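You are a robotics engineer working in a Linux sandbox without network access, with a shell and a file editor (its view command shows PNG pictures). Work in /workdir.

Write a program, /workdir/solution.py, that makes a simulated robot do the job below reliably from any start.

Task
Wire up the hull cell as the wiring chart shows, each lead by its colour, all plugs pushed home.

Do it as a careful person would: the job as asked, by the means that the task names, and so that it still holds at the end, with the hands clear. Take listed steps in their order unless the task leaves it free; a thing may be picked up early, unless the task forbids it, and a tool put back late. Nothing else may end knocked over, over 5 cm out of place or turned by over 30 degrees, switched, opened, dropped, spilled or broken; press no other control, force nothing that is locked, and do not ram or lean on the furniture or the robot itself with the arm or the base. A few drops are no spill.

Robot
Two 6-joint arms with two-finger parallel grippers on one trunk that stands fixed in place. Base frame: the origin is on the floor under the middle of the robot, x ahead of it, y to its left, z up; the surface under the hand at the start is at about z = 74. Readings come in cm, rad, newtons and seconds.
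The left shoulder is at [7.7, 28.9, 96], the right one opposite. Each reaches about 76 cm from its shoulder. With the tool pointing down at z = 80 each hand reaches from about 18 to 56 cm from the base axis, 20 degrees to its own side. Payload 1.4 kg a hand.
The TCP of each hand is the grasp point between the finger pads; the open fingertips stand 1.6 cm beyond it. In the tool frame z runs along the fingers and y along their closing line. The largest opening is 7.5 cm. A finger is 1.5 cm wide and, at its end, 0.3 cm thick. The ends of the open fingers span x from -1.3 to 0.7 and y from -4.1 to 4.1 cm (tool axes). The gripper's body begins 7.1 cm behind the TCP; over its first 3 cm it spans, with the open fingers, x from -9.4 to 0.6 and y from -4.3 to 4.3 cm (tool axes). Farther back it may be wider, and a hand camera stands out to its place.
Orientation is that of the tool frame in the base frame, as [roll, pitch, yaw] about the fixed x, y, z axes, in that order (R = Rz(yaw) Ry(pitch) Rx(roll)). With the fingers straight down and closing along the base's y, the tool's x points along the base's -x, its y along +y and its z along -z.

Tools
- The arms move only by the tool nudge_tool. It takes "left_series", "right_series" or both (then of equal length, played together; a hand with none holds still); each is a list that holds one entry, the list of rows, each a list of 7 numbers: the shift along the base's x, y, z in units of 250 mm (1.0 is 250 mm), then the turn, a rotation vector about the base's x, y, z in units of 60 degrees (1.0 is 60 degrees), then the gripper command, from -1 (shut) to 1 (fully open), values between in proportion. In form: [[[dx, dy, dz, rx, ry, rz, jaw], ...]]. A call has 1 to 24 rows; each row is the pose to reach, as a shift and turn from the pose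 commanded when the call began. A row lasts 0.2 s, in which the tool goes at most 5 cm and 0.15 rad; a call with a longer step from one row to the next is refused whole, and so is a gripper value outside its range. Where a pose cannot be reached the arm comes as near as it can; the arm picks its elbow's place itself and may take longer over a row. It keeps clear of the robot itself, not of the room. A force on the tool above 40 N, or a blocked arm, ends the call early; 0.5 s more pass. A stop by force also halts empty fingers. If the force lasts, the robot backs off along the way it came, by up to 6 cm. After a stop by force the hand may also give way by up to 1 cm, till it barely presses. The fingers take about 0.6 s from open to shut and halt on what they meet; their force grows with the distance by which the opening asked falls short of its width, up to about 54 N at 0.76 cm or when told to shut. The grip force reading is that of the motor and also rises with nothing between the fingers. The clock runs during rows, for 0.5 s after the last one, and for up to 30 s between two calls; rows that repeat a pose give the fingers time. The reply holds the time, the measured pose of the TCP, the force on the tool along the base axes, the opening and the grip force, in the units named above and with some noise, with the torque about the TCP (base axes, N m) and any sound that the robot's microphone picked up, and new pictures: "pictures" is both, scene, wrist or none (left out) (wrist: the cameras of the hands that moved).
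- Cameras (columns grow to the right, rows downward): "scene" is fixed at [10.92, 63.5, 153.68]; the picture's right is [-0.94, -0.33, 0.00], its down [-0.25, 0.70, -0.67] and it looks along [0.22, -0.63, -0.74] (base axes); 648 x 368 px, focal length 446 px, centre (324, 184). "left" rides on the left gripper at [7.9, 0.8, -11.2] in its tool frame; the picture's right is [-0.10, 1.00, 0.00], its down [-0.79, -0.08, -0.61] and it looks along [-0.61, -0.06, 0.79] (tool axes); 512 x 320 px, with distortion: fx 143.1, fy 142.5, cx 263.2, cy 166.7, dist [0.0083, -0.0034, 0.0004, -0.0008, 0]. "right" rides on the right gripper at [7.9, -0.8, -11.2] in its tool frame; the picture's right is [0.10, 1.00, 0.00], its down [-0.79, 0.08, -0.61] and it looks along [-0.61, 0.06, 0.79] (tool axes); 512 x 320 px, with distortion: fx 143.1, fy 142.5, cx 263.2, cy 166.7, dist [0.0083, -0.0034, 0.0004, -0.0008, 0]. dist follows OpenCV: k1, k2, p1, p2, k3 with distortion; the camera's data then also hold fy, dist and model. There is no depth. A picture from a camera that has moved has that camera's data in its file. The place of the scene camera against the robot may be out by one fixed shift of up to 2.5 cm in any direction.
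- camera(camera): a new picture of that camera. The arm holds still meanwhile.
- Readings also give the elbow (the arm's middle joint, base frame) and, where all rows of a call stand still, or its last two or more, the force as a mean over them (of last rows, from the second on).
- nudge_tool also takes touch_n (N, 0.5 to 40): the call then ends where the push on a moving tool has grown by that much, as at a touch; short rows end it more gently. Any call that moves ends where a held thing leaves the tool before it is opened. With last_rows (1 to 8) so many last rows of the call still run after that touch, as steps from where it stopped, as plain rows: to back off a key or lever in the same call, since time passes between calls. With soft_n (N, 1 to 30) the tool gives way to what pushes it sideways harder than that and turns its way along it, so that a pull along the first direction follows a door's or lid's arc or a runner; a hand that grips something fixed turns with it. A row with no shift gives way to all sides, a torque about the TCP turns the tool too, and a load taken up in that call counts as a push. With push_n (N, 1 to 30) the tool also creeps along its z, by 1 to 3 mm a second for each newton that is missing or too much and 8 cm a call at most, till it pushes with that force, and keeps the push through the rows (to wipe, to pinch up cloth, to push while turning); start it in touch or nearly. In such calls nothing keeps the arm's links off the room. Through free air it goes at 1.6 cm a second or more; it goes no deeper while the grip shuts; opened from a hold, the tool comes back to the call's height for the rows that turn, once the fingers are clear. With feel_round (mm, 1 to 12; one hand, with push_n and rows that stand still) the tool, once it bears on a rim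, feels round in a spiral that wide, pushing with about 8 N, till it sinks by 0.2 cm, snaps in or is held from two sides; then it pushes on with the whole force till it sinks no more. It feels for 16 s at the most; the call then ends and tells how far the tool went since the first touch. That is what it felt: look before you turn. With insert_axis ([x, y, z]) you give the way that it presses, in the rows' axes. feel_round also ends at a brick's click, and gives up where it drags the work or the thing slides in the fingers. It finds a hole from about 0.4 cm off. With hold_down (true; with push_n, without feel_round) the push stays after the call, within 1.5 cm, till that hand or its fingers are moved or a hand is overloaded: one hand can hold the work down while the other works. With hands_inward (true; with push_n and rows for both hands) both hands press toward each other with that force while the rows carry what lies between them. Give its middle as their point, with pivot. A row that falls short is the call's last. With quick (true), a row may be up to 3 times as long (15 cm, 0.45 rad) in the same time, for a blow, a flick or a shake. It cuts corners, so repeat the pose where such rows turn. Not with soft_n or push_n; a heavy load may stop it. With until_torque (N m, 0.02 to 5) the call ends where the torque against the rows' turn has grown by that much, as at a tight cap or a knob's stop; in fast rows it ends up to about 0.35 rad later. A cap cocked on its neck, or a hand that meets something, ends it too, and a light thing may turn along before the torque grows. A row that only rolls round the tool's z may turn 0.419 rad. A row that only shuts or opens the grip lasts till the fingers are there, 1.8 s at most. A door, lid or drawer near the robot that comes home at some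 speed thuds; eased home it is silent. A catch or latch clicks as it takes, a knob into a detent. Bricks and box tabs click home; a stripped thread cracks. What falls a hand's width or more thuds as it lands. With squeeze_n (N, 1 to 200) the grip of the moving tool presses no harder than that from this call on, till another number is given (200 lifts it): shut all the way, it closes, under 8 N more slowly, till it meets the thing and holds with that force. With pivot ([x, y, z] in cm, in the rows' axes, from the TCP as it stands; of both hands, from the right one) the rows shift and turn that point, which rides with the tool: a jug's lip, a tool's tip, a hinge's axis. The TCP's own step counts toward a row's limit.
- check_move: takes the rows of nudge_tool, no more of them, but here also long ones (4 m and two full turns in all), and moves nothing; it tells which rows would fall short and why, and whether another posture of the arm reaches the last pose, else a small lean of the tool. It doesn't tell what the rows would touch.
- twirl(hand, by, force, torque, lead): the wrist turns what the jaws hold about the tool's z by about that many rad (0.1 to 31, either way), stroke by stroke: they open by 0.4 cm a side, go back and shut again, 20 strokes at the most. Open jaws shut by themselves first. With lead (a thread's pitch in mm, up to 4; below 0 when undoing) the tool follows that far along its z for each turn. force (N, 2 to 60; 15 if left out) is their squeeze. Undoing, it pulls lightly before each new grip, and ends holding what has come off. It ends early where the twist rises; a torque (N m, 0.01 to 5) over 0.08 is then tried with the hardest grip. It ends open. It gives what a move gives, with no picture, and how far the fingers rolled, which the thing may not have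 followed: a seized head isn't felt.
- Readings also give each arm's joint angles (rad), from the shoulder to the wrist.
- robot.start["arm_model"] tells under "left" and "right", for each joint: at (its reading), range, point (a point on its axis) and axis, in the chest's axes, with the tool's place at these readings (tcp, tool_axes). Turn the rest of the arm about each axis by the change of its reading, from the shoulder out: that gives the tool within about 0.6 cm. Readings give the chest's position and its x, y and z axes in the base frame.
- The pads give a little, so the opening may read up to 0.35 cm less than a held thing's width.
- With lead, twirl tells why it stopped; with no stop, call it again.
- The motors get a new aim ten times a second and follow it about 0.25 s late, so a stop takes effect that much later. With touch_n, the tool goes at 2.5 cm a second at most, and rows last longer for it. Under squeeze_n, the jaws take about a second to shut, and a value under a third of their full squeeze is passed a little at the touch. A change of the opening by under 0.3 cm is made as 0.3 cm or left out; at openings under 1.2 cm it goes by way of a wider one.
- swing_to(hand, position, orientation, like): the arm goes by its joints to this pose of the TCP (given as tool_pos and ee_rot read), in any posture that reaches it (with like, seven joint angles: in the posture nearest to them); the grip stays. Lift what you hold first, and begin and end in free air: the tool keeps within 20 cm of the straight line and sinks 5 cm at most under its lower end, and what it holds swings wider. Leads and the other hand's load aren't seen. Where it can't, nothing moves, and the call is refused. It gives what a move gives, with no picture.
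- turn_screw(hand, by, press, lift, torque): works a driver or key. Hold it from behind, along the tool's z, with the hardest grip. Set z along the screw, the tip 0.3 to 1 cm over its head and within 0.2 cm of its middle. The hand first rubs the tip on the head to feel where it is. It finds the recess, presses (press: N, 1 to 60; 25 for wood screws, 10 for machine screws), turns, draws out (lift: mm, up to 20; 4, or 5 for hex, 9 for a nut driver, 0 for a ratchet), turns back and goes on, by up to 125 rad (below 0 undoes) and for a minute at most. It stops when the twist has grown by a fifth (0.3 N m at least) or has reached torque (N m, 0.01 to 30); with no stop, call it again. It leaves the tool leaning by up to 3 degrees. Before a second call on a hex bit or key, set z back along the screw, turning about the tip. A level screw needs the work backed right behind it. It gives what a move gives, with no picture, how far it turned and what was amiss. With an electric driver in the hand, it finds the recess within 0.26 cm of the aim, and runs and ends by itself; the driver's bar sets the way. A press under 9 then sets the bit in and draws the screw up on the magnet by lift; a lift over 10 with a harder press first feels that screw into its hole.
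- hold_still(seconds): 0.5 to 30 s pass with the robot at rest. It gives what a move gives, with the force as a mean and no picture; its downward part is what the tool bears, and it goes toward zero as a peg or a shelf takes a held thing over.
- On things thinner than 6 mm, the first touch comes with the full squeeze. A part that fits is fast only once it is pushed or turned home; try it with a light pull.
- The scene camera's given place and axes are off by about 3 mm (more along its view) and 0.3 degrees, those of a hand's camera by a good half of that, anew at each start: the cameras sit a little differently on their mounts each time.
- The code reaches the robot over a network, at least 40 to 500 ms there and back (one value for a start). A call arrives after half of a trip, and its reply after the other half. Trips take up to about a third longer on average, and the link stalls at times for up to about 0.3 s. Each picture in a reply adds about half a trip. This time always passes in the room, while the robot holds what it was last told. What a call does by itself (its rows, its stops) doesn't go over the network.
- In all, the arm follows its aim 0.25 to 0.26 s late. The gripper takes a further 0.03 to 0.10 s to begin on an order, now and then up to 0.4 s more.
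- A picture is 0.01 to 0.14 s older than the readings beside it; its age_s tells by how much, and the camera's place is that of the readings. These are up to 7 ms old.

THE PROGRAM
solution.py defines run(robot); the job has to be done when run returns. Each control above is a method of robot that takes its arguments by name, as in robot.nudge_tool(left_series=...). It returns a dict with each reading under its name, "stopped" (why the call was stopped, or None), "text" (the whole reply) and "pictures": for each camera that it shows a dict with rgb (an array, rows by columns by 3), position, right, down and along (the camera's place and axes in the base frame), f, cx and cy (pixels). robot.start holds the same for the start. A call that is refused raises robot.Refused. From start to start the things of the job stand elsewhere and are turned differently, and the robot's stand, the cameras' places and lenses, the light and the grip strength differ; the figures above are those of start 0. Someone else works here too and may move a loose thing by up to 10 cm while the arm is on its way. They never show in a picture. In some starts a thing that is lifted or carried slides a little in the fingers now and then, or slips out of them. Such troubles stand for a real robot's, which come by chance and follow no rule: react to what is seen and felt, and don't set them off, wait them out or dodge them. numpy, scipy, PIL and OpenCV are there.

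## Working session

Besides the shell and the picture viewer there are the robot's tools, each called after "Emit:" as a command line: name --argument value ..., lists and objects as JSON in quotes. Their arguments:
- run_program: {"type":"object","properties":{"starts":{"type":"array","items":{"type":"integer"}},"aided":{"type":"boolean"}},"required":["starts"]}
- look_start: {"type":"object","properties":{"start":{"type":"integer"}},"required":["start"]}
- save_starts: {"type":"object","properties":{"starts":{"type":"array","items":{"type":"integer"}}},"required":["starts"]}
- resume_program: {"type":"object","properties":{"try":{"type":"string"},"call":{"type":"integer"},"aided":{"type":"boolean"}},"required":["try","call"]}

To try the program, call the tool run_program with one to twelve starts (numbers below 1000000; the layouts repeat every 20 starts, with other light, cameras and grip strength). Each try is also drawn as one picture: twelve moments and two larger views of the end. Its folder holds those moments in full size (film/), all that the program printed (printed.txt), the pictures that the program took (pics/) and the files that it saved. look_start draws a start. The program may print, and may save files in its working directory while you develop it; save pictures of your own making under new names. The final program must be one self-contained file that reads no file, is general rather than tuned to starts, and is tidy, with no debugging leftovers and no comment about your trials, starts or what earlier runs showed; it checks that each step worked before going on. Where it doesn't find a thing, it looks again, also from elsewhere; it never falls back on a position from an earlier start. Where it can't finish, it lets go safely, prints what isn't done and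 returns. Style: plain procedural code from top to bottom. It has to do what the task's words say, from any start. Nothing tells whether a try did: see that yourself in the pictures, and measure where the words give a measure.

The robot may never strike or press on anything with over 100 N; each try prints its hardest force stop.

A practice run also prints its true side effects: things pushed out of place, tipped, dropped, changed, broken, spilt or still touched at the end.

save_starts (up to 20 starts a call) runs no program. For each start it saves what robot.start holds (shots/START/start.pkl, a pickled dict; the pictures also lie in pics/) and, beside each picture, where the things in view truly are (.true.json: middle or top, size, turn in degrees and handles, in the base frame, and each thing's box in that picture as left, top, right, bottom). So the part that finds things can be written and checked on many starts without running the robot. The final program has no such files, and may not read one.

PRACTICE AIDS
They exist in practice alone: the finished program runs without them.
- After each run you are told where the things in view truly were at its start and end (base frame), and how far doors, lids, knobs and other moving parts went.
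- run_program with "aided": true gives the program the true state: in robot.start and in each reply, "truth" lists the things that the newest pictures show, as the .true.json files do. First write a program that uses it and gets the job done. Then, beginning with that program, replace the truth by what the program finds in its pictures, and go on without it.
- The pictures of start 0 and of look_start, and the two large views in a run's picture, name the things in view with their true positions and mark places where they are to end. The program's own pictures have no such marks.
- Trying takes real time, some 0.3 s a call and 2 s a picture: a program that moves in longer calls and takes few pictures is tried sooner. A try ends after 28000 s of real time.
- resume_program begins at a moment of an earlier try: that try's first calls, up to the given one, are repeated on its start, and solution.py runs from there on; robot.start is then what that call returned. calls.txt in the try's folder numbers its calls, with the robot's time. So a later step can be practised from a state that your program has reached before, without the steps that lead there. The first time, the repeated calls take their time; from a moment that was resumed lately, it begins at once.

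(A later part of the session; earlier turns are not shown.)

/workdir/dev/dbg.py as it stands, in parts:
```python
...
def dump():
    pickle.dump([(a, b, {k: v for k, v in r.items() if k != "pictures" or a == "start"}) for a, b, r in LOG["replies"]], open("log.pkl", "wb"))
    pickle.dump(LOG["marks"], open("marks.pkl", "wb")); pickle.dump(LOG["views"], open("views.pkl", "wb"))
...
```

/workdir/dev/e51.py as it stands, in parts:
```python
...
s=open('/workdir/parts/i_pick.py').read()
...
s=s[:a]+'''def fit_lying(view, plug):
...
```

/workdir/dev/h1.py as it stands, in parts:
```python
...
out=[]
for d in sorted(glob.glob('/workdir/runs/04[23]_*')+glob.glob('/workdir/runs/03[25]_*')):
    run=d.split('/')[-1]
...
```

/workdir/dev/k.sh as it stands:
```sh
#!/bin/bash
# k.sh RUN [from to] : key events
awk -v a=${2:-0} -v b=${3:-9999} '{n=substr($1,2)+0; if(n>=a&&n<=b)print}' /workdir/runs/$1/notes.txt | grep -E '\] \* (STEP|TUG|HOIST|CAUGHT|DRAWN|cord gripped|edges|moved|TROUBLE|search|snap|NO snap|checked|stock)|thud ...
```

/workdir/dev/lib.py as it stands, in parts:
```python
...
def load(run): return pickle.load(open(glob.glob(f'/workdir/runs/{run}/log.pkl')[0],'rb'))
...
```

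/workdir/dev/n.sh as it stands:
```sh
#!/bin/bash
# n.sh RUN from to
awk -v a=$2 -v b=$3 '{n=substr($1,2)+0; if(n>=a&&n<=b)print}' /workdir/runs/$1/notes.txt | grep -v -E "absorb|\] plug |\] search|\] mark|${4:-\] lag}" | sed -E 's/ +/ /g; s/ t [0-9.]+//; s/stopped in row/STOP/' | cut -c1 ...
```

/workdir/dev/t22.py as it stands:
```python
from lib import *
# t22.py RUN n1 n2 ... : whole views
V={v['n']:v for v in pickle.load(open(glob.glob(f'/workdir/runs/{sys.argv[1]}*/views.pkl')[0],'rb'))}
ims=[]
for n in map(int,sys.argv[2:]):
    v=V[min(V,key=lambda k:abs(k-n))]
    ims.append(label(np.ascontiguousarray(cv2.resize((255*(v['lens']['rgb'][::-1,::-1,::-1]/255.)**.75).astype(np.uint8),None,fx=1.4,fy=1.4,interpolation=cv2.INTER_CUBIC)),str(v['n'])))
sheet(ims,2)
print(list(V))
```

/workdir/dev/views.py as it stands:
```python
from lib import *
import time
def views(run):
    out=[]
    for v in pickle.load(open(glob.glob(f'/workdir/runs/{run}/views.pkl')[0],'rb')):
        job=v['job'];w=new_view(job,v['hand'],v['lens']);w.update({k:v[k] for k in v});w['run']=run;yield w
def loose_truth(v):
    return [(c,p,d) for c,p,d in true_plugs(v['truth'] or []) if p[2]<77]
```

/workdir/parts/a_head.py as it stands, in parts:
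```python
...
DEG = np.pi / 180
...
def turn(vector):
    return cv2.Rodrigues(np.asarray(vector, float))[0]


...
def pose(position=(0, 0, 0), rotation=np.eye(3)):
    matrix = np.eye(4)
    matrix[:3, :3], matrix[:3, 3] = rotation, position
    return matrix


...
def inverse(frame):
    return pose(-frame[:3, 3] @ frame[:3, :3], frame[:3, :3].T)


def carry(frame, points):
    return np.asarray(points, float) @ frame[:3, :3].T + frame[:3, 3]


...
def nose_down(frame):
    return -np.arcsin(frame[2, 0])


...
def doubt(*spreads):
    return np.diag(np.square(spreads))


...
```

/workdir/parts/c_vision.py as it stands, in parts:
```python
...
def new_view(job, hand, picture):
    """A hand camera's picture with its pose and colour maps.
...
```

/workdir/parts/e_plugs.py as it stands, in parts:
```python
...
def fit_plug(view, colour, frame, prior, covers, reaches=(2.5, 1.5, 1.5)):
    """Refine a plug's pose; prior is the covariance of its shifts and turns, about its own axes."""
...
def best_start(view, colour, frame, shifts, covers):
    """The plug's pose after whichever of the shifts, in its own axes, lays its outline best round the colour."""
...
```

```bash
cd /workdir && dev/k.sh 046_start243 | head -60; dev/n.sh 046_start243 128 148 | head -70
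```

```text
[34] edges [np.float64(18.0), np.float64(-23.5)]
[47] CAUGHT black [49.41 38.78 74.73] -3.45
[47] stock ['black', 'blue', 'yellow', 'red'] 5 [('black', [50.0, 46.0]), ('red', [29.0, 38.0]), ('black', [44.0, -1.0])
[47] STEP black [44.36 -0.71] -96 right shift [0, 40, 0] back clutter 0.01 cost 4.56 share 1.00 r 32
[52] STEP black [44.26 -0.65] -98 right shift [0, 40, 0] back clutter 0.03 cost 3.64 share 0.98 r 20
[66] STEP black [37.88 1.44] -106 left CATHODE [0, 46, 0] cost 1.97 share 0.89 r 18
[71] STEP black [38.01 1.39] -106 left CATHODE [0, 46, 0] cost 0.00 share 0.86 r 20
[101] snap True
[104] search ['black'] True
[108] STEP black [50.4 45.97] 81 left shift [0, 0, 0] cost 4.50 share 0.96 r 23
[111] STEP black [50.38 45.93] 82 left shift [0, 0, 0] cost 3.50 share 0.97 r 21
[121] TROUBLE stopped in row 10 (left hand): the held thing left the tool; the commanded pose is now the measured one
[123] search ['black'] True
[126] search ['black'] True
[128] STEP black [40.66 52.49] 159 left shift [0, 0, 0] back cost 4.50 share 0.93 r 25
[130] STEP black [40.53 52.38] 158 left shift [0, 0, 0] back cost 3.50 share 0.85 r 21
[139] DRAWN [36.69 40.45 92.89] 21.61 [2.4, 0.1, -12.5]
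[145] STEP blue [40.71 31.18] 96 left shift [0, 0, 15] back cost 4.00 share 0.76 r 32
[147] STEP blue [41.06 31.26] 95 left shift [0, 0, 15] back clutter 0.02 cost 4.08 share 0.94 r 21
[161] STEP black [31.92 49.44] 116 left MINUS [0, 46, 0] cost 0.00 share 0.90 r 22
[165] STEP black [29.42 26.88] -103 left MINUS [25, 46, 0] cost 2.29 share 0.57 r 23
[169] STEP black [29.38 26.69] -102 left MINUS [25, 46, 0] cost 1.00 share 0.71 r 21
[177] TROUBLE there is no clear way
[186] TUG blue [35.48 27.78 74.7 ] 14 ('left', array([36.25, 19.5 ]), np.float64(2.771208211961381))
[192] cord gripped 0.20 [27. 18.2] [33.11 24.14]
[199] STEP blue [25.82 27.01] 101 left shift [0, 0, 0] high clutter 0.65 cost 7.32 share 0.92 r 27
[201] STEP blue [25.87 26.88] 101 left shift [0, 0, 0] high clutter 0.66 cost 7.35 share 0.89 r 22
[215] STEP blue [23.63 22.31] 79 left shift [0, 0, 0] high clutter 0.07 cost 5.40 share 0.94 r 24
[217] STEP blue [23.61 22.27] 79 left shift [0, 0, 0] cost 4.50 share 0.93 r 22
[231] STEP black [28.89 27.7 ] -104 left MINUS [25, 46, 0] clutter 0.27 cost 4.91 share 0.81 r 23
[234] STEP black [28.79 27.57] -103 left shift [0, 0, 0] high clutter 0.25 cost 7.79 share 0.90 r 20
[234] TROUBLE there is no place for the plug
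[234] STEP black [28.79 27.57] -103 left MINUS [25, 46, 0] clutter 0.66 cost 8.46 share 0.90 r 20
[236] STEP black [28.77 27.59] -104 left MINUS [25, 46, 0] clutter 0.64 cost 8.22 share 0.89 r 21
[244] TROUBLE there is no clear way
[250] search ['black'] True
[252] STEP black [29.33 27.84] -100 left MINUS [25, 46, 0] cost 4.00 share 0.82 r 25
[254] STEP black [29.11 27.78] -99 left MINUS [25, 46, 0] cost 4.00 share 0.83 r 21
[262] TROUBLE there is no clear way
[268] STEP yellow [33.42 24.16] 90 left shift [0, 0, 0] cost 2.50 share 0.82 r 24
[272] STEP yellow [33.33 24.44] 90 left shift [0, 0, 0] clutter 0.01 cost 2.53 share 0.94 r 21
[128] * STEP black [40.66 52.49] 159 left shift skew/tilt/lean [0, 0, 0] back clutter 0.00 cost 4.50 share 0.93 r 25
[129] l 10 [41.49, 51.96, 83.86] F [-4.2, -3.5, -0.3] gap 3.00 0.00 
[130] * STEP black [40.53 52.38] 158 left shift skew/tilt/lean [0, 0, 0] back clutter 0.00 cost 3.50 share 0.85 r 21
[131] l 3 [39.57, 52.95, 80.89] F [6.1, 2.4, -1.1] gap 3.00 0.10 
[132] l 3 [40.05, 52.45, 78.13] F [0.3, 1.1, 2.2] gap 3.00 0.00 
[133] lying [(40, 0), (45, -20), (45, -10), (45, -4), (43, -1), (70, 5), (40, 10), (43, 16), (69, 8), (42, 16)]
[133] close (np.float64(0.8617021276595744), array([ 0.01, -0.05, 0.08]), array([40.54, 52.42, 74.78]))
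[133] * lies 5.30 18.13 74.78 0.00 0.00
[134] l 16 [39.62, 52.61, 77.77] F [-0.6, -0.1, -1.0] gap 3.00 0.10 
[134] settle left [0.03 0.16 0.12] [ 1.19 -2.3 0.74 -2.26 2.29 0.41]
[135] l 20 [39.93, 52.8, 76.09] F [-0.5, 0.1, 0.5] gap 3.00 0.00 
[136] l 3 [39.95, 52.76, 76.08] F [-0.6, -0.6, 1.2] gap 1.37 9.20 
[136] * gently 1.37 9.20
[137] l 3 [39.95, 52.76, 76.08] F [-0.5, -0.6, 1.0] gap 1.29 57.30 
[137] * gripped [-0.26 -0.05 -0.19] 1.29 57.30
[138] l 4 [39.49, 52.28, 80.79] F [1.7, 1.3, -3.0] gap 1.29 58.00 
[139] l 11 [36.23, 40.52, 92.98] F [2.4, 0.1, -12.5] gap 1.29 57.80 
[139] * DRAWN [36.69 40.45 92.89] 21.61 [2.4, 0.1, -12.5]
[140] l 12 [35.31, 46.09, 80.97] F [0.9, -1.0, 2.2] gap 1.29 58.20 
[141] l 3 [35.51, 45.58, 77.59] F [0.0, 1.8, 1.3] gap 1.29 57.70 
[142] l 19 [35.64, 45.87, 76.35] F [0.1, 0.7, 0.9] gap 1.29 57.60 
[143] l 3 [35.61, 45.91, 76.35] F [-1.2, -1.4, 0.4] gap 3.19 0.10 
[144] l 6 [35.37, 45.77, 84.94] F [0.1, 0.6, -4.3] gap 3.19 0.00 
[145] * STEP blue [40.71 31.18] 96 left shift skew/tilt/lean [0, 0, 15] back clutter 0.00 cost 4.00 share 0.76 r 32
[146] l 10 [38.28, 29.22, 83.74] F [0.2, 1.1, 2.0] gap 2.91 0.00 
[147] * STEP blue [41.06 31.26] 95 left shift skew/tilt/lean [0, 0, 15] back clutter 0.02 cost 4.08 share 0.94 r 21
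[148] l 3 [39.01, 31.6, 80.81] F [1.1, -0.5, 1.8] gap 2.91 0.00 
```

```bash
cd /workdir && for s in 103 203 223 263; do echo == $s; dev/k.sh 046_start$s | head -40; grep -E "lies|gripped|LEVEL" runs/046_start$s/notes.txt | sed -E 's/ +/ /g' | cut -c1-100; done; ls runs/046_start243/ runs/046_start243/film
```

```text
== 103
[34] edges [np.float64(18.0), np.float64(-23.5)]
[47] CAUGHT black [49.48 38.77 74.75] -3.36
[47] stock ['black', 'blue', 'yellow', 'red'] 5 [('black', [50.0, 46.0]), ('red', [29.0, 38.0]), ('black', [45.0, -1.0])
[47] STEP black [44.55 -0.9 ] -97 right shift [0, 40, 0] back clutter 0.01 cost 4.56 share 0.95 r 31
[52] STEP black [44.43 -0.6 ] -98 right shift [0, 40, 0] back clutter 0.04 cost 3.72 share 0.93 r 20
[66] STEP black [37.91 1.39] -107 left CATHODE [0, 46, 0] cost 2.01 share 0.92 r 18
[71] STEP black [37.94 1.17] -107 left CATHODE [0, 46, 0] cost 0.00 share 0.97 r 20
[101] snap True
[104] search ['black'] True
[108] STEP black [50.46 45.72] 81 left shift [0, 0, 0] cost 4.50 share 0.98 r 23
[111] STEP black [50.36 45.81] 82 left shift [0, 0, 0] cost 3.50 share 0.98 r 21
[121] DRAWN [38.67 42.13 92.7 ] 21.67 [11.3, 0.8, -11.4]
[127] STEP blue [42.09 30.9 ] 89 left shift [-20, -30, 0] back clutter 0.05 cost 4.15 share 0.74 r 28
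[131] STEP blue [42.09 30.91] 89 left shift [-20, -30, 0] back cost 3.89 share 0.99 r 22
[145] STEP black [38.69 47.44] 92 left MINUS [0, 46, 0] cost 0.00 share 0.79 r 23
[149] search ['black'] True
[151] STEP black [38.33 47.43] 93 left MINUS [0, 46, 0] cost 0.00 share 0.96 r 22
[153] STEP black [38.19 47.73] 92 left MINUS [0, 46, 0] cost 0.00 share 0.53 r 21
[160] TROUBLE the fingers didn't shut on the plug alone
[162] search ['black'] True
[165] STEP black [37.66 47.96] 95 left MINUS [-25, 46, 0] cost 2.00 share 0.93 r 23
[168] STEP black [37.65 48.34] 96 left MINUS [-25, 46, 0] cost 2.00 share 0.81 r 21
[183] moved rectifier 6 [-0.66 -2.07 0.12]
[234] snap True
[55] * lies -0.59 0.94 74.71 40.00 0.00
[59] * gripped [-0.06 -0. -0.15] 1.30 57.80
[74] * lies 0.14 -0.16 74.69 46.00 0.00
[78] * gripped [-0.19 0.04 -0.19] 1.30 58.10
[88] * LEVEL 7 [-0.13 -0.06 -0.18]
[115] * lies -0.47 2.00 74.73 0.00 0.00
[119] * gripped [-0.28 -0.13 -0.19] 1.30 57.80
[134] * lies -0.10 -1.41 74.37 -30.00 0.00
[138] * gripped [-0.17 -0.01 -0.14] 1.30 58.50
[156] * lies 15.40 44.68 75.20 SUITED 46.00 22.34
[160] * gripped [-0.04 0. 0.04] 1.79 51.20
[171] * lies 12.72 21.43 75.23 SUITED 46.00 10.71
[175] * gripped [-0.23 0.03 -0.01] 1.30 58.30
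[188] * LEVEL 7 [-0.53 -0.15 -0.52]
== 203
[34] edges [np.float64(13.0), np.float64(-23.5)]
[47] CAUGHT black [49.48 38.6 74.66] -3.16
[47] stock ['black', 'blue', 'yellow', 'red'] 5 [('black', [50.0, 46.0]), ('red', [29.0, 38.0]), ('black', [45.0, -1.0])
[47] STEP black [44.51 -0.52] -97 right shift [0, 40, 0] back clutter 0.01 cost 4.54 share 0.95 r 32
[52] STEP black [44.37 -0.15] -98 right shift [0, 40, 0] back clutter 0.03 cost 3.66 share 0.94 r 20
[67] STEP black [38.61 1.5 ] -104 left CATHODE [0, 46, 0] cost 1.91 share 0.93 r 18
[72] STEP black [38.5 0.99] -103 left CATHODE [0, 46, 0] cost 0.00 share 1.00 r 20
[85] moved hull cell 0.70 [-0.14 0.02 0.02]
[104] snap True
[107] search ['black'] True
[111] STEP black [50.28 45.87] 81 left shift [0, 0, 0] cost 4.50 share 0.98 r 23
[114] STEP black [50.29 45.86] 82 left shift [0, 0, 0] cost 3.50 share 0.95 r 21
[125] DRAWN [38.32 41.96 92.8 ] 21.84 [10.4, 0.3, -12.3]
[131] STEP blue [42.22 30.9 ] 88 left shift [-20, -30, 0] back clutter 0.02 cost 3.97 share 0.93 r 28
[135] STEP blue [41.72 30.67] 88 left shift [-20, -15, 0] back cost 3.52 share 0.97 r 22
[149] STEP black [39.89 47.41] 85 left MINUS [0, 46, 0] cost 0.00 share 0.70 r 23
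[153] STEP black [39.75 47.67] 81 left MINUS [0, 46, 0] cost 0.00 share 0.76 r 21
[165] moved rectifier 6 [ 0.02 -2.18 0.08]
[206] NO snap False
[252] TROUBLE the plug points downward in the fingers
[55] * lies -0.32 1.43 74.98 40.00 0.00
[60] * gripped [-0.48 -0.12 -0.42] 1.30 58.20
[75] * lies 0.27 1.60 74.84 46.00 0.00
[80] * gripped [-0.1 -0.03 -0.05] 1.32 58.30
[92] * LEVEL 7 [-0.16 0. 0.02]
[118] * lies -1.67 1.67 74.69 0.00 0.00
[123] * gripped [-0.26 -0.06 -0.36] 1.30 57.90
[138] * lies 0.00 -0.32 73.71 -15.00 0.00
[142] * gripped [-0.05 -0.03 -0.85] 1.30 58.00
[156] * lies 11.75 -33.35 75.29 SUITED 46.00 -16.68
[160] * gripped [ 0.11 -0.11 0.13] 1.27 57.80
[173] * LEVEL 7 [-0.5 -0.13 -0.35]
[220] * LEVEL 7 [-0.53 -0.04 -0.51]
[232] * LEVEL 7 [-0.48 -0.06 -0.48]
[244] * LEVEL 7 [-0.65 -0.18 -0.46]
== 223
[34] edges [np.float64(18.0), np.float64(-23.5)]
[47] CAUGHT black [49.48 38.72 74.74] -3.40
[47] stock ['black', 'blue', 'yellow', 'red'] 5 [('black', [50.0, 46.0]), ('red', [29.0, 38.0]), ('black', [44.0, -1.0])
[47] STEP black [44.31 -0.56] -97 left CATHODE [12, 46, 15] cost 4.08 share 0.95 r 32
[50] STEP black [44.25 -0.68] -97 left shift [0, 0, 15] cost 4.00 share 0.97 r 21
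[64] STEP black [38.12 1.09] -106 left CATHODE [0, 46, 0] cost 2.13 share 0.97 r 24
[66] STEP black [38.13 1.16] -107 left CATHODE [0, 46, 0] cost 0.00 share 0.98 r 20
[95] snap True
[98] search ['black'] True
[102] STEP black [50.51 45.73] 81 left shift [0, 0, 0] cost 4.50 share 0.96 r 23
[105] STEP black [50.42 45.84] 82 left shift [0, 0, 0] cost 3.50 share 0.98 r 21
[115] DRAWN [39.03 42.06 92.68] 21.70 [12.2, 0.2, -12.0]
[121] STEP blue [41.98 30.89] 90 left shift [-20, -30, 0] back clutter 0.04 cost 4.07 share 0.70 r 28
[125] STEP blue [42.17 30.88] 89 left shift [-20, -30, 0] back cost 3.89 share 0.97 r 22
[140] STEP black [38.99 46.62] 91 left MINUS [0, 46, 0] cost 0.00 share 0.72 r 30
[144] STEP black [38.9 46.1] 91 left MINUS [0, 46, 0] cost 0.00 share 0.72 r 20
[156] moved rectifier 6 [ 0.04 -2.26 0.08]
[209] snap True
[53] * lies 1.07 0.48 74.73 0.00 15.00
[57] * gripped [ 0.13 0.1 -0.26] 1.31 58.00
[69] * lies -0.29 2.47 74.71 46.00 0.00
[73] * gripped [-0.26 0.09 -0.22] 1.29 51.40
[82] * LEVEL 7 [-0.15 -0.09 -0.18]
[109] * lies -0.21 1.73 74.79 0.00 0.00
[113] * gripped [-0.15 -0.23 0.03] 1.29 58.00
[128] * lies -0.89 -1.48 74.36 -30.00 0.00
[133] * gripped [-0.22 -0.06 -0.17] 1.29 58.50
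[147] * lies 10.93 -27.50 75.12 SUITED 46.00 -13.75
[151] * gripped [-0.12 0.02 0.04] 1.28 57.70
[163] * LEVEL 7 [-0.31 -0.18 -0.15]
== 263
[34] edges [np.float64(18.0), np.float64(-23.5)]
[47] CAUGHT black [49.5 38.99 74.68] -3.33
[47] stock ['black', 'blue', 'yellow', 'red'] 5 [('black', [50.0, 46.0]), ('yellow', [34.0, 24.0]), ('red', [29.0, 38.0]
[47] STEP black [44.52 -0.64] -98 right shift [0, 40, 0] back clutter 0.01 cost 4.55 share 0.95 r 32
[52] STEP black [44.37 -0.44] -98 right shift [0, 40, 0] back clutter 0.03 cost 3.66 share 0.93 r 20
[66] STEP black [37.9 1.54] -108 left CATHODE [0, 46, 0] cost 1.97 share 0.92 r 18
[71] STEP black [37.86 1.29] -107 left CATHODE [0, 46, 0] cost 0.00 share 0.97 r 21
[105] snap True
[108] search ['black'] True
[112] STEP black [50.43 45.72] 81 left shift [0, 0, 0] cost 4.50 share 0.96 r 23
[115] STEP black [50.42 45.77] 82 left shift [0, 0, 0] cost 3.50 share 0.98 r 21
[125] DRAWN [38.85 42.28 92.45] 21.55 [12.1, 0.9, -12.0]
[131] STEP blue [42.19 30.98] 85 left shift [-20, -30, 0] back clutter 0.04 cost 4.11 share 0.75 r 28
[135] STEP blue [41.93 30.85] 89 left shift [-20, -30, 0] back cost 3.89 share 0.93 r 22
[149] STEP black [38.86 48.38] 82 left MINUS [0, 46, 0] cost 0.22 share 0.68 r 31
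[153] STEP black [38.82 47.67] 85 left MINUS [0, 46, 0] cost 0.00 share 0.67 r 20
[160] TROUBLE the fingers didn't shut on the plug alone
[162] STEP black [39.69 61.41] -115 left shift [0, 0, 0] back cost 5.83 share 0.67 r 29
[166] STEP black [53.23 55.02] -158 left shift [0, 20, 0] back cost 6.26 share 0.67 r 32
[169] search ['black'] True
[171] STEP black [38.7 47.17] 83 left MINUS [-25, 46, 0] cost 2.00 share 0.93 r 25
[174] STEP black [39.09 47.56] 90 left MINUS [-25, 46, 0] cost 2.00 share 0.88 r 21
[180] TROUBLE the fingers didn't shut on the plug alone
[182] search ['black'] True
[184] STEP black [40.37 48.59] 78 left MINUS [0, 46, -15] cost 5.28 share 0.52 r 23
[186] STEP black [40.69 48.6 ] 80 left MINUS [0, 46, -15] cost 3.50 share 0.79 r 21
[193] TROUBLE the fingers didn't shut on the plug alone
[195] search ['black'] True
[197] STEP black [40.21 48.51] 75 left MINUS [25, 46, 0] cost 4.00 share 0.87 r 23
[199] STEP black [40.21 48.7 ] 69 left MINUS [25, 46, 0] cost 4.00 share 0.79 r 21
[211] moved rectifier 6 [-0.01 -2.21 0.08]
[252] NO snap False
[299] NO snap False
[301] TROUBLE the plug won't go in
[55] * lies 0.55 2.24 74.75 40.00 0.00
[59] * gripped [-0.27 -0.04 -0.24] 1.29 58.00
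[74] * lies -2.14 2.35 74.78 46.00 0.00
[78] * gripped [-0.2 0.02 -0.18] 1.29 58.40
[88] * LEVEL 7 [-0.3 -0.09 -0.15]
[119] * lies -1.17 1.25 74.75 0.00 0.00
[123] * gripped [-0.26 -0.02 -0.27] 1.29 57.90
[138] * lies -1.19 -2.21 74.37 -30.00 0.00
[142] * gripped [-0.31 0.17 -0.14] 1.29 58.80
[156] * lies 15.32 38.63 75.22 46.00 0.00
[160] * gripped [-0.2 -0.13 0.01] 1.83 50.30
[177] * lies 11.72 -40.97 75.27 SUITED 46.00 -20.48
[180] * gripped [ 0.14 -0.04 0.24] 0.63 16.10
[189] * lies 9.17 40.82 75.29 46.00 -15.00
[193] * gripped [ 0.11 -0.13 0.09] 1.80 58.00
[202] * lies 8.73 26.10 75.13 SUITED 46.00 13.05
[206] * gripped [-0.14 -0.17 -0.09] 1.29 57.90
[219] * LEVEL 7 [-0.56 -0.25 -0.48]
[266] * LEVEL 7 [-0.33 -0.16 -0.28]
runs/046_start243/:
calls.txt
film
film.png
log.pkl
marks.pkl
notes.txt
pics
printed.txt
solution.py
views.pkl

runs/046_start243/film:
00_0s.png
01_24s.png
02_59s.png
03_89s.png
04_119s.png
05_153s.png
06_207s.png
07_265s.png
08_331s.png
09_417s.png
10_551s.png
11_667s.png
```

```bash
cd /workdir && python dev/t22.py 046_start263 112 130 153 156 > /dev/null && cp tmp/a.png tmp/b.png && python dev/t22.py 046_start243 130 145 147 161 >/dev/null
```

```text
(no output)
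```

View /workdir/tmp/b.png

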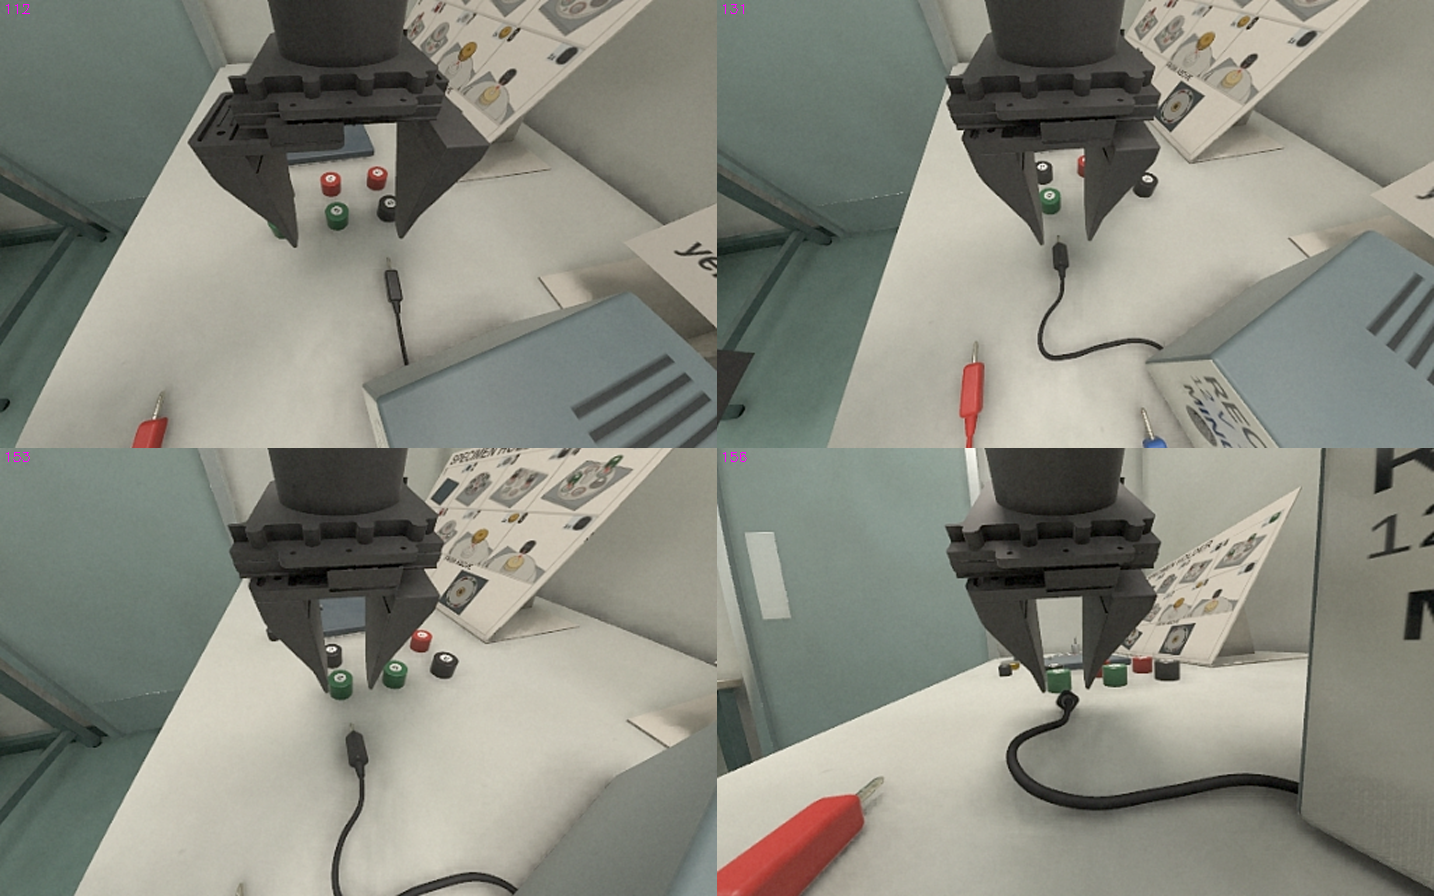

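View /workdir/tmp/a.png

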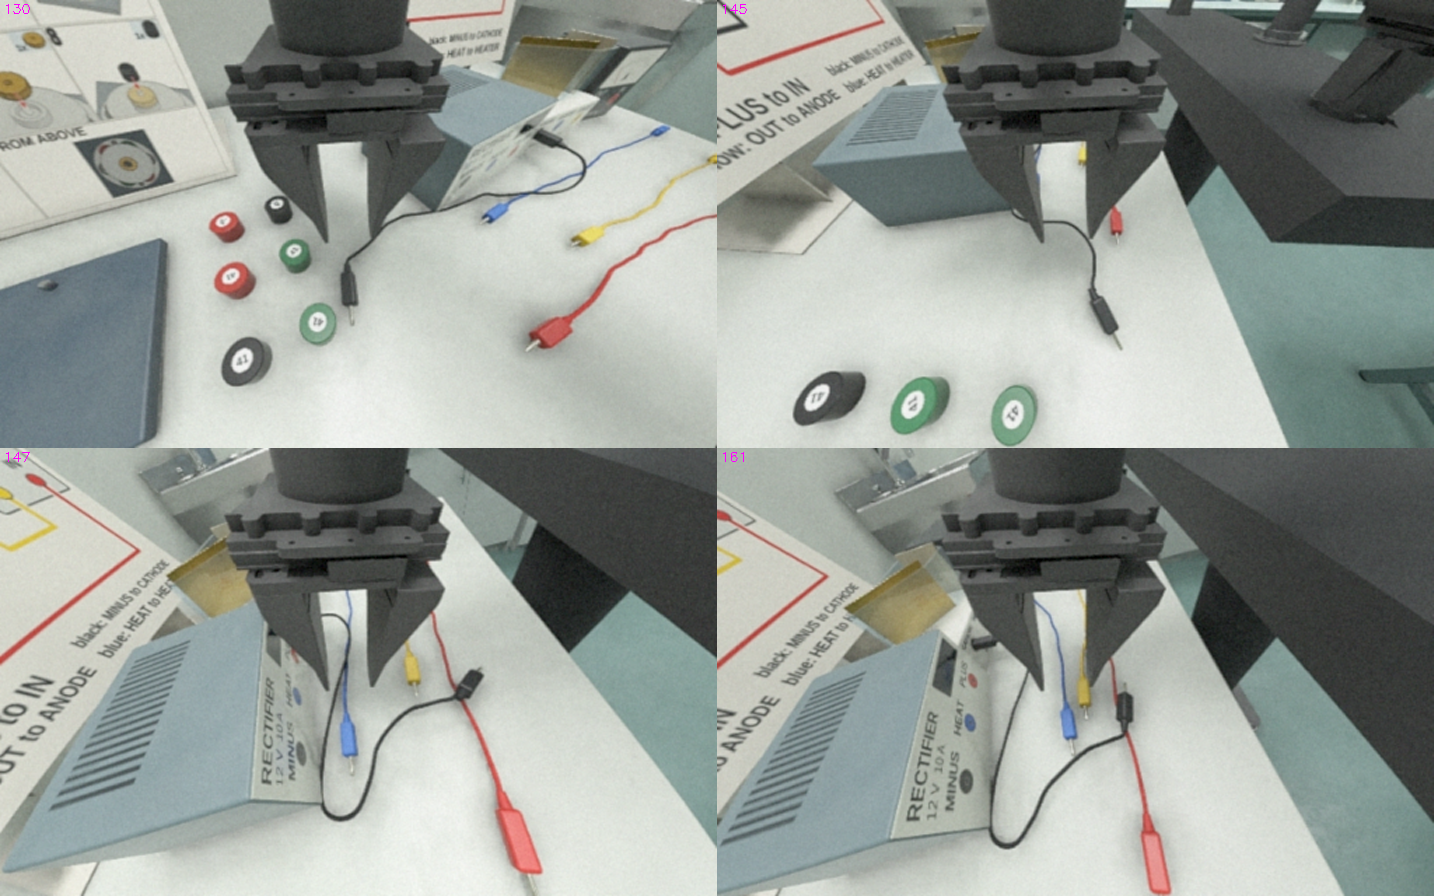

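```bash
cd /workdir && ls runs | grep -E "_start(3|23|43|63|83)$"; grep -l draw_through parts_0*/*; for r in $(ls runs | grep -E "_start(3|23|43)$" | tail -9); do echo == $r; dev/k.sh $r 2>/dev/null | grep -E "black|DRAWN|TROUBLE|snap|moved" | head -16 | cut -c1-100; done
```

```text
027_start3
032_start3
033_start3
034_start3
038_start3
039_start3
040_start3
041_start3
042_start23
043_start43
parts_042/i_tug.py
parts_042/k_run.py
parts_043/i_tug.py
parts_043/k_run.py
parts_044/i_tug.py
parts_044/k_run.py
== 032_start3
[47] stock ['black', 'blue', 'yellow', 'red'] 6 [('black', [44.0, -1.0]), ('blue', [42.0, 30.0]), ('
[47] STEP black [44.2 -0.71] -98 left CATHODE [12, 46, 15] clutter 0.04 cost 1.94 share 1.00 r 30
[49] STEP black [44.27 -0.81] -97 left CATHODE [12, 46, 15] clutter 0.22 cost 2.83 share 0.98 r 21
[69] snap True
[72] search ['black'] True
[76] STEP black [50.54 45.6 ] 80 left shift [0, 0, 0] cost 3.50 share 0.99 r 23
[79] STEP black [50.5 45.64] 82 left shift [0, 0, 0] cost 2.50 share 0.97 r 21
[89] TROUBLE the hand didn't get there
[98] STEP black [50.17 45.18] 68 left shift [0, 0, 0] high cost 6.05 share 0.96 r 22
[101] STEP black [50.15 45.15] 69 left shift [0, 0, 0] high cost 5.05 share 0.96 r 22
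[116] STEP black [32.66 27.48] 114 left shift [0, 0, 0] cost 5.50 share 0.92 r 23
[118] search ['black', 'yellow'] True
[120] STEP black [32.77 26.82] 115 left shift [0, 0, 0] cost 5.50 share 0.91 r 23
[122] search ['black'] True
[124] STEP black [32.88 27.41] 114 left shift [0, 0, 0] cost 5.50 share 0.95 r 23
[126] search ['black', 'yellow'] True
== 033_start3
== 034_start3
== 038_start3
[52] STEP black [50.55 45.95] 82 left shift [0, 0, 0] cost 2.50 share 0.96 r 21
== 039_start3
[52] STEP black [50.57 45.95] 82 left shift [0, 0, 0] cost 2.50 share 0.98 r 21
== 040_start3
[52] STEP black [50.55 46. ] 82 left shift [0, 0, 0] cost 2.50 share 0.98 r 21
== 041_start3
[52] STEP black [50.52 45.91] 82 left shift [0, 0, 0] cost 2.50 share 1.00 r 21
== 042_start23
[47] CAUGHT black [49.57 38.86 74.74] -3.42
[47] stock ['black', 'blue', 'yellow', 'red'] 5 [('black', [50.0, 46.0]), ('red', [29.0, 38.0]), ('b
[47] STEP black [44.6 -0.79] -97 right shift [0, 40, 0] back clutter 0.01 cost 4.54 share 0.93 r 32
[52] STEP black [44.38 -0.58] -98 right shift [0, 40, 0] back clutter 0.03 cost 3.63 share 0.92 r 20
[61] TROUBLE stopped in row 7 (right hand): the force on the tool passed its limit at 40 N (the read
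[67] STEP black [44.79 -1.72] -107 left shift [0, 0, 15] cost 6.00 share 0.93 r 19
[72] STEP black [44.62 -2.34] -105 left CATHODE [25, 46, 15] cost 2.52 share 1.00 r 21
[100] snap True
[103] search ['black'] True
[107] STEP black [50.6 44.24] 76 left shift [0, 0, 0] cost 4.50 share 0.96 r 22
[110] STEP black [50.63 44.4 ] 78 left shift [0, 0, 0] cost 3.50 share 0.98 r 21
[114] TROUBLE the plug isn't where it was
[115] search ['black'] True
[118] STEP black [50.81 44.19] 75 left shift [0, 0, 0] high cost 6.05 share 0.97 r 24
[121] STEP black [50.66 44.38] 78 left shift [0, 0, 0] high cost 5.05 share 0.99 r 21
[132] DRAWN [39.01 42.14 91.94] 21.64 [11.9, -0.7, -11.6]
== 043_start43
[47] CAUGHT black [49.56 38.73 74.69] -3.33
[47] stock ['black', 'blue', 'yellow', 'red'] 5 [('black', [51.0, 46.0]), ('red', [30.0, 38.0]), ('b
[47] STEP black [44.16 -0.27] -98 left CATHODE [12, 46, 15] clutter 0.07 cost 4.50 share 0.95 r 32
[49] STEP black [44.23 -0.79] -97 left shift [0, 0, 15] cost 4.00 share 0.98 r 21
[64] STEP black [35.1 2.72] -119 left CATHODE [0, 46, 0] cost 1.73 share 0.99 r 24
[66] STEP black [34.93 2.63] -119 left CATHODE [0, 46, 0] clutter 0.02 cost 0.16 share 0.96 r 21
[88] snap True
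[91] search ['black'] True
[95] STEP black [50.47 45.58] 81 left shift [0, 0, 0] cost 4.50 share 0.98 r 23
[98] STEP black [50.41 45.61] 82 left shift [0, 0, 0] cost 3.50 share 0.97 r 21
[108] DRAWN [38.57 41.98 92.84] 21.60 [10.8, 0.4, -10.0]
[132] STEP black [38.65 48.58] 80 left MINUS [0, 46, 0] cost 0.00 share 0.71 r 32
[136] STEP black [38.77 48.64] 83 left MINUS [0, 46, 0] cost 0.00 share 0.96 r 21
[142] TROUBLE the fingers didn't shut on the plug alone
[144] search ['black'] True
[146] STEP black [38.79 48.5 ] 84 left MINUS [-25, 46, 0] cost 2.00 share 0.84 r 23
```

```bash
cd /workdir && cat dev/h7.py; sed -i "s#glob.glob('/workdir/runs/04\[23\]_\*')#glob.glob('/workdir/runs/04[236]_*')#" dev/h1.py && python dev/h1.py | tail -22
```

```text
from views import *
import lib
H=[o for o in pickle.load(open('/workdir/tmp/held.pkl','rb')) if o['run'][:2]=='04' or o['first']]
def one(k):
    o=H[k];held=o['held'];lib.tool_pose=lambda j,h:o['tool']
    view=new_view({'arms':{o['hand']:{'gap':o['gap'],'mount':o['mount']}}},o['hand'],o['lens'])
    frame=view['tool']@held['grip'];tr=90-o['t']['tilt']
    start = best_start(view, held["colour"], frame, [(0, 0, lift) for lift in np.arange(-0.9, 0.61, 0.15)], [])
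    prior = doubt(0.1, 0.01 if held["colour"] == "black" else 0.06, 0.2, 0.02, 0.015, 0.01);F=[]
    for pitch in np.array([0, 8, -8, 16, -16]) * DEG:
        f=fit_plug(view, held["colour"], start @ pose((0, 0, 0), turn((0, pitch, 0))), prior, [])
        F.append((f['share'],f['edges'],abs(pitch),nose_down(f['pose'])/DEG-tr) if f else (-9,0,0,99))
    return o['first'],nose_down(frame)/DEG-tr,np.array(F)
from multiprocessing import Pool
R=Pool(2).map(one,range(len(H)));pickle.dump(R,open('/workdir/tmp/h7.pkl','wb'))
035_start19 149 black true down -5 prior -6 [-0.02 -0.19 -0.05]
035_start6 224 yellow true down 0 prior -6 [ 0.83  0.02 -0.2 ]
035_start7 348 red true down -4 prior 0 [ 0.91 -0.18  0.14]
042_start20 206 yellow true down 0 prior -5 [ 0.09  0.02 -0.08]
042_start23 190 black true down 9 prior -1 [ 0.06  0.34 -0.08]
042_start23 570 yellow true down 6 prior 1 [-0.02  0.39  0.07]
042_start25 182 red true down -1 prior 4 [-0.23  0.35 -0.02]
042_start25 309 yellow true down 4 prior -0 [-0.14  0.28  0.35]
042_start25 338 yellow true down 17 prior 7 [-0.68  0.26  0.01]
042_start29 146 black true down -1 prior -7 [-0.48  0.12 -0.17]
042_start31 64 blue true down -2 prior 1 [ 0.36 -0.28  0.05]
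042_start33 333 red true down -1 prior -4 [0.02 0.36 0.02]
042_start33 376 red true down 0 prior -6 [ 0.34  0.24 -0.29]
043_start28 372 black true down -9 prior -11 [1.01 0.13 0.08]
043_start40 147 blue true down -1 prior -5 [ 0.6  -0.08 -0.16]
043_start43 160 black true down 11 prior 2 [-0.05  0.35 -0.17]
043_start45 291 yellow true down -0 prior -4 [ 0.01  0.42 -0.  ]
043_start57 237 yellow true down -1 prior -8 [0.42 0.35 0.53]
046_start103 180 black true down 15 prior 0 [-0.32  0.29 -0.27]
046_start203 165 black true down 11 prior 0 [-0.28  0.29 -0.43]
046_start223 156 black true down 12 prior 0 [-0.47  0.35 -0.16]
046_start263 211 black true down 12 prior 0 [-0.2   0.19 -0.08]
```

```bash
cd /workdir && cat > dev/h13.py <<'E'
from views import *
import lib
H=[o for o in pickle.load(open('/workdir/tmp/held.pkl','rb')) if o['run'][:2]=='04' or o['first']]
def one(k):
    o=H[k];held=o['held'];lib.tool_pose=lambda j,h:o['tool']
    view=new_view({'arms':{o['hand']:{'gap':o['gap'],'mount':o['mount']}}},o['hand'],o['lens'])
    frame=view['tool']@held['grip'];tr=90-o['t']['tilt'];rel=tr+np.arccos(-o['tool'][2,2])/DEG-46
    prior = doubt(0.1, 0.01 if held["colour"] == "black" else 0.06, 0.2, 0.02, 0.015, 0.01);F=[]
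    tip=o['t']['centre'][2]-3*np.sin(tr*DEG)
    for pitch in np.array([0, 6, -6, 12, -12, 20, -20]) * DEG:
        start = best_start(view, held["colour"], frame@ pose((0, 0, 0), turn((0, pitch, 0))), [(0, 0, lift) for lift in np.arange(-0.9, 0.61, 0.15)], [])
        f=fit_plug(view, held["colour"], start , prior, [])
        F.append((f['share'],f['edges'],abs(pitch),nose_down(f['pose'])/DEG-tr,carry(f['pose'],(3,0,0))[2]-tip,(inverse(frame)@f['pose'])[2,3]) if f else (1e-3,0,0,99,9,9))
    return o['first'],nose_down(frame)/DEG-tr,np.array(F),rel,held['colour'],o['run'],o['n']
from multiprocessing import Pool
R=Pool(2).map(one,range(len(H)));pickle.dump(R,open('/workdir/tmp/h13.pkl','wb'))
E
cat > dev/h14.py <<'E'
from lib import *
R=pickle.load(open('/workdir/tmp/h13.pkl','rb'))
P=[.5,2,10,50,90,98,99.5]
def rel(F): s=F[:,0]*F[:,1];return s/max(s.max(),1e-6)
for title,S in (('flat',[r for r in R if abs(r[3])<5]),('dipped',[r for r in R if r[3]>=5]),('up',[r for r in R if r[3]<=-5])):
  print(title,len(S),'prior',np.percentile([r[1] for r in S],P))
  for name,f in [('s-%g'%w,lambda F,w=w:F[:,0]-w*F[:,2]) for w in (.5,1,1.5,99)]+[('r-%g'%w,lambda F,w=w:rel(F)-w*F[:,2]) for w in (1,1.5,2,2.5,3)]:
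    e=np.array([r[2][np.argmax(f(r[2])),3:5] for r in S]);print(' ',name,np.percentile(e[:,0],P).round(1),'%.3f'%np.mean(abs(e[:,0])>4),np.percentile(e[:,1],P))
E
time python dev/h13.py; python dev/h14.py
```

```text
flat 642 prior [-6.47 -3.83 -1.57  0.36  2.26  4.35  6.33]
  s-0.5 [-7.7 -4.7 -0.9  0.9  4.4  7.1 11.8] 0.145 [-0.9  -0.58 -0.19  0.02  0.16  0.32  0.82]
  s-1 [-4.5 -2.1 -0.9  0.8  3.3  5.4  6.8] 0.070 [-0.83 -0.45 -0.12  0.03  0.15  0.27  0.4 ]
  s-1.5 [-4.5 -2.2 -0.9  0.7  3.   5.1  6.4] 0.058 [-0.82 -0.45 -0.11  0.03  0.16  0.27  0.45]
  s-99 [-6.6 -3.5 -1.2  0.5  2.4  4.   5.4] 0.039 [-0.82 -0.47 -0.1   0.04  0.17  0.36  0.64]
  r-1 [-19.3 -12.   -1.8   0.7   3.8   6.3  10.3] 0.150 [-0.91 -0.44 -0.13  0.03  0.22  0.87  1.67]
  r-1.5 [-18.7  -7.4  -1.4   0.7   3.4   5.7  10.3] 0.115 [-0.87 -0.42 -0.11  0.03  0.19  0.58  1.52]
  r-2 [-8.6 -5.4 -1.2  0.7  3.1  5.5  8.2] 0.093 [-0.87 -0.42 -0.1   0.03  0.18  0.34  0.9 ]
  r-2.5 [-7.4 -4.9 -1.2  0.7  3.   5.4  7.1] 0.084 [-0.81 -0.41 -0.1   0.03  0.18  0.34  0.74]
  r-3 [-6.6 -4.2 -1.1  0.7  2.9  5.2  6.8] 0.073 [-0.81 -0.44 -0.1   0.03  0.17  0.32  0.62]
dipped 33 prior [-16.13 -15.4  -12.62 -10.62  -5.5   -2.48  -1.82]
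  s-0.5 [-22.7 -22.5 -13.   -4.1  -0.6   0.5   0.7] 0.545 [0.02 0.02 0.05 0.32 0.75 1.69 1.75]
  s-1 [-16.5 -16.4 -13.3  -4.9  -2.6  -1.1  -0.7] 0.697 [0.02 0.02 0.05 0.4  0.75 1.01 1.26]
  s-1.5 [-16.5 -16.4 -13.3  -5.2  -2.6  -1.1  -0.7] 0.697 [0.02 0.02 0.05 0.4  0.75 1.01 1.26]
  s-99 [-16.5 -16.4 -13.3 -10.4  -5.5  -3.   -2.7] 0.939 [0.02 0.02 0.17 0.59 0.85 1.11 1.29]
  r-1 [-22.7 -22.5 -13.   -4.1  -0.3   1.2   1.7] 0.545 [-0.01  0.    0.03  0.32  0.75  1.69  1.75]
  r-1.5 [-22.7 -22.5 -13.4  -4.4  -0.8  -0.1   0.2] 0.576 [0.02 0.02 0.05 0.34 0.75 1.69 1.75]
  r-2 [-22.7 -22.5 -13.4  -4.7  -1.8  -0.7  -0.6] 0.667 [0.02 0.02 0.05 0.38 0.75 1.69 1.75]
  r-2.5 [-21.7 -18.7 -13.5  -4.9  -2.6  -1.1  -0.7] 0.697 [0.02 0.02 0.05 0.39 0.79 1.45 1.59]
  r-3 [-16.5 -16.4 -13.3  -4.9  -2.6  -1.1  -0.7] 0.697 [0.02 0.02 0.05 0.4  0.75 1.01 1.26]
up 12 prior [-2.5  -2.41 -1.9   8.83 19.75 20.2  20.29]
  s-0.5 [-1.9 -1.9 -1.9  3.8 19.7 20.2 20.3] 0.500 [-1.83 -1.72 -1.21 -0.18  0.24  0.26  0.26]
  s-1 [-1.9 -1.9 -1.8  6.4 19.7 20.2 20.3] 0.667 [-1.83 -1.72 -1.21 -0.21  0.24  0.26  0.26]
  s-1.5 [-1.9 -1.9 -1.8  7.2 19.7 20.2 20.3] 0.667 [-1.83 -1.72 -1.21 -0.23  0.24  0.26  0.26]
  s-99 [-1.9 -1.9 -1.8  7.2 19.7 20.2 20.3] 0.667 [-1.83 -1.72 -1.21 -0.23  0.24  0.26  0.26]
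  r-1 [-7.4 -6.4 -1.9 -0.3  6.5 11.8 13. ] 0.417 [-1.84 -1.6  -0.44 -0.02  0.27  0.6   0.67]
  r-1.5 [-7.4 -6.4 -1.9  2.7 18.  19.7 19.7] 0.500 [-1.21 -1.21 -1.12 -0.18  0.25  0.6   0.67]
  r-2 [-1.9 -1.9 -1.8  5.8 18.8 19.7 19.7] 0.583 [-1.42 -1.38 -1.21 -0.2   0.24  0.26  0.26]
  r-2.5 [-1.9 -1.9 -1.8  5.8 19.2 19.7 19.7] 0.583 [-1.42 -1.38 -1.21 -0.22  0.24  0.26  0.26]
  r-3 [-1.9 -1.9 -1.8  7.2 19.2 19.7 19.7] 0.667 [-1.42 -1.38 -1.21 -0.23  0.24  0.26  0.26]
real	1m38.583s
user	3m13.542s
sys	0m0.405s
```

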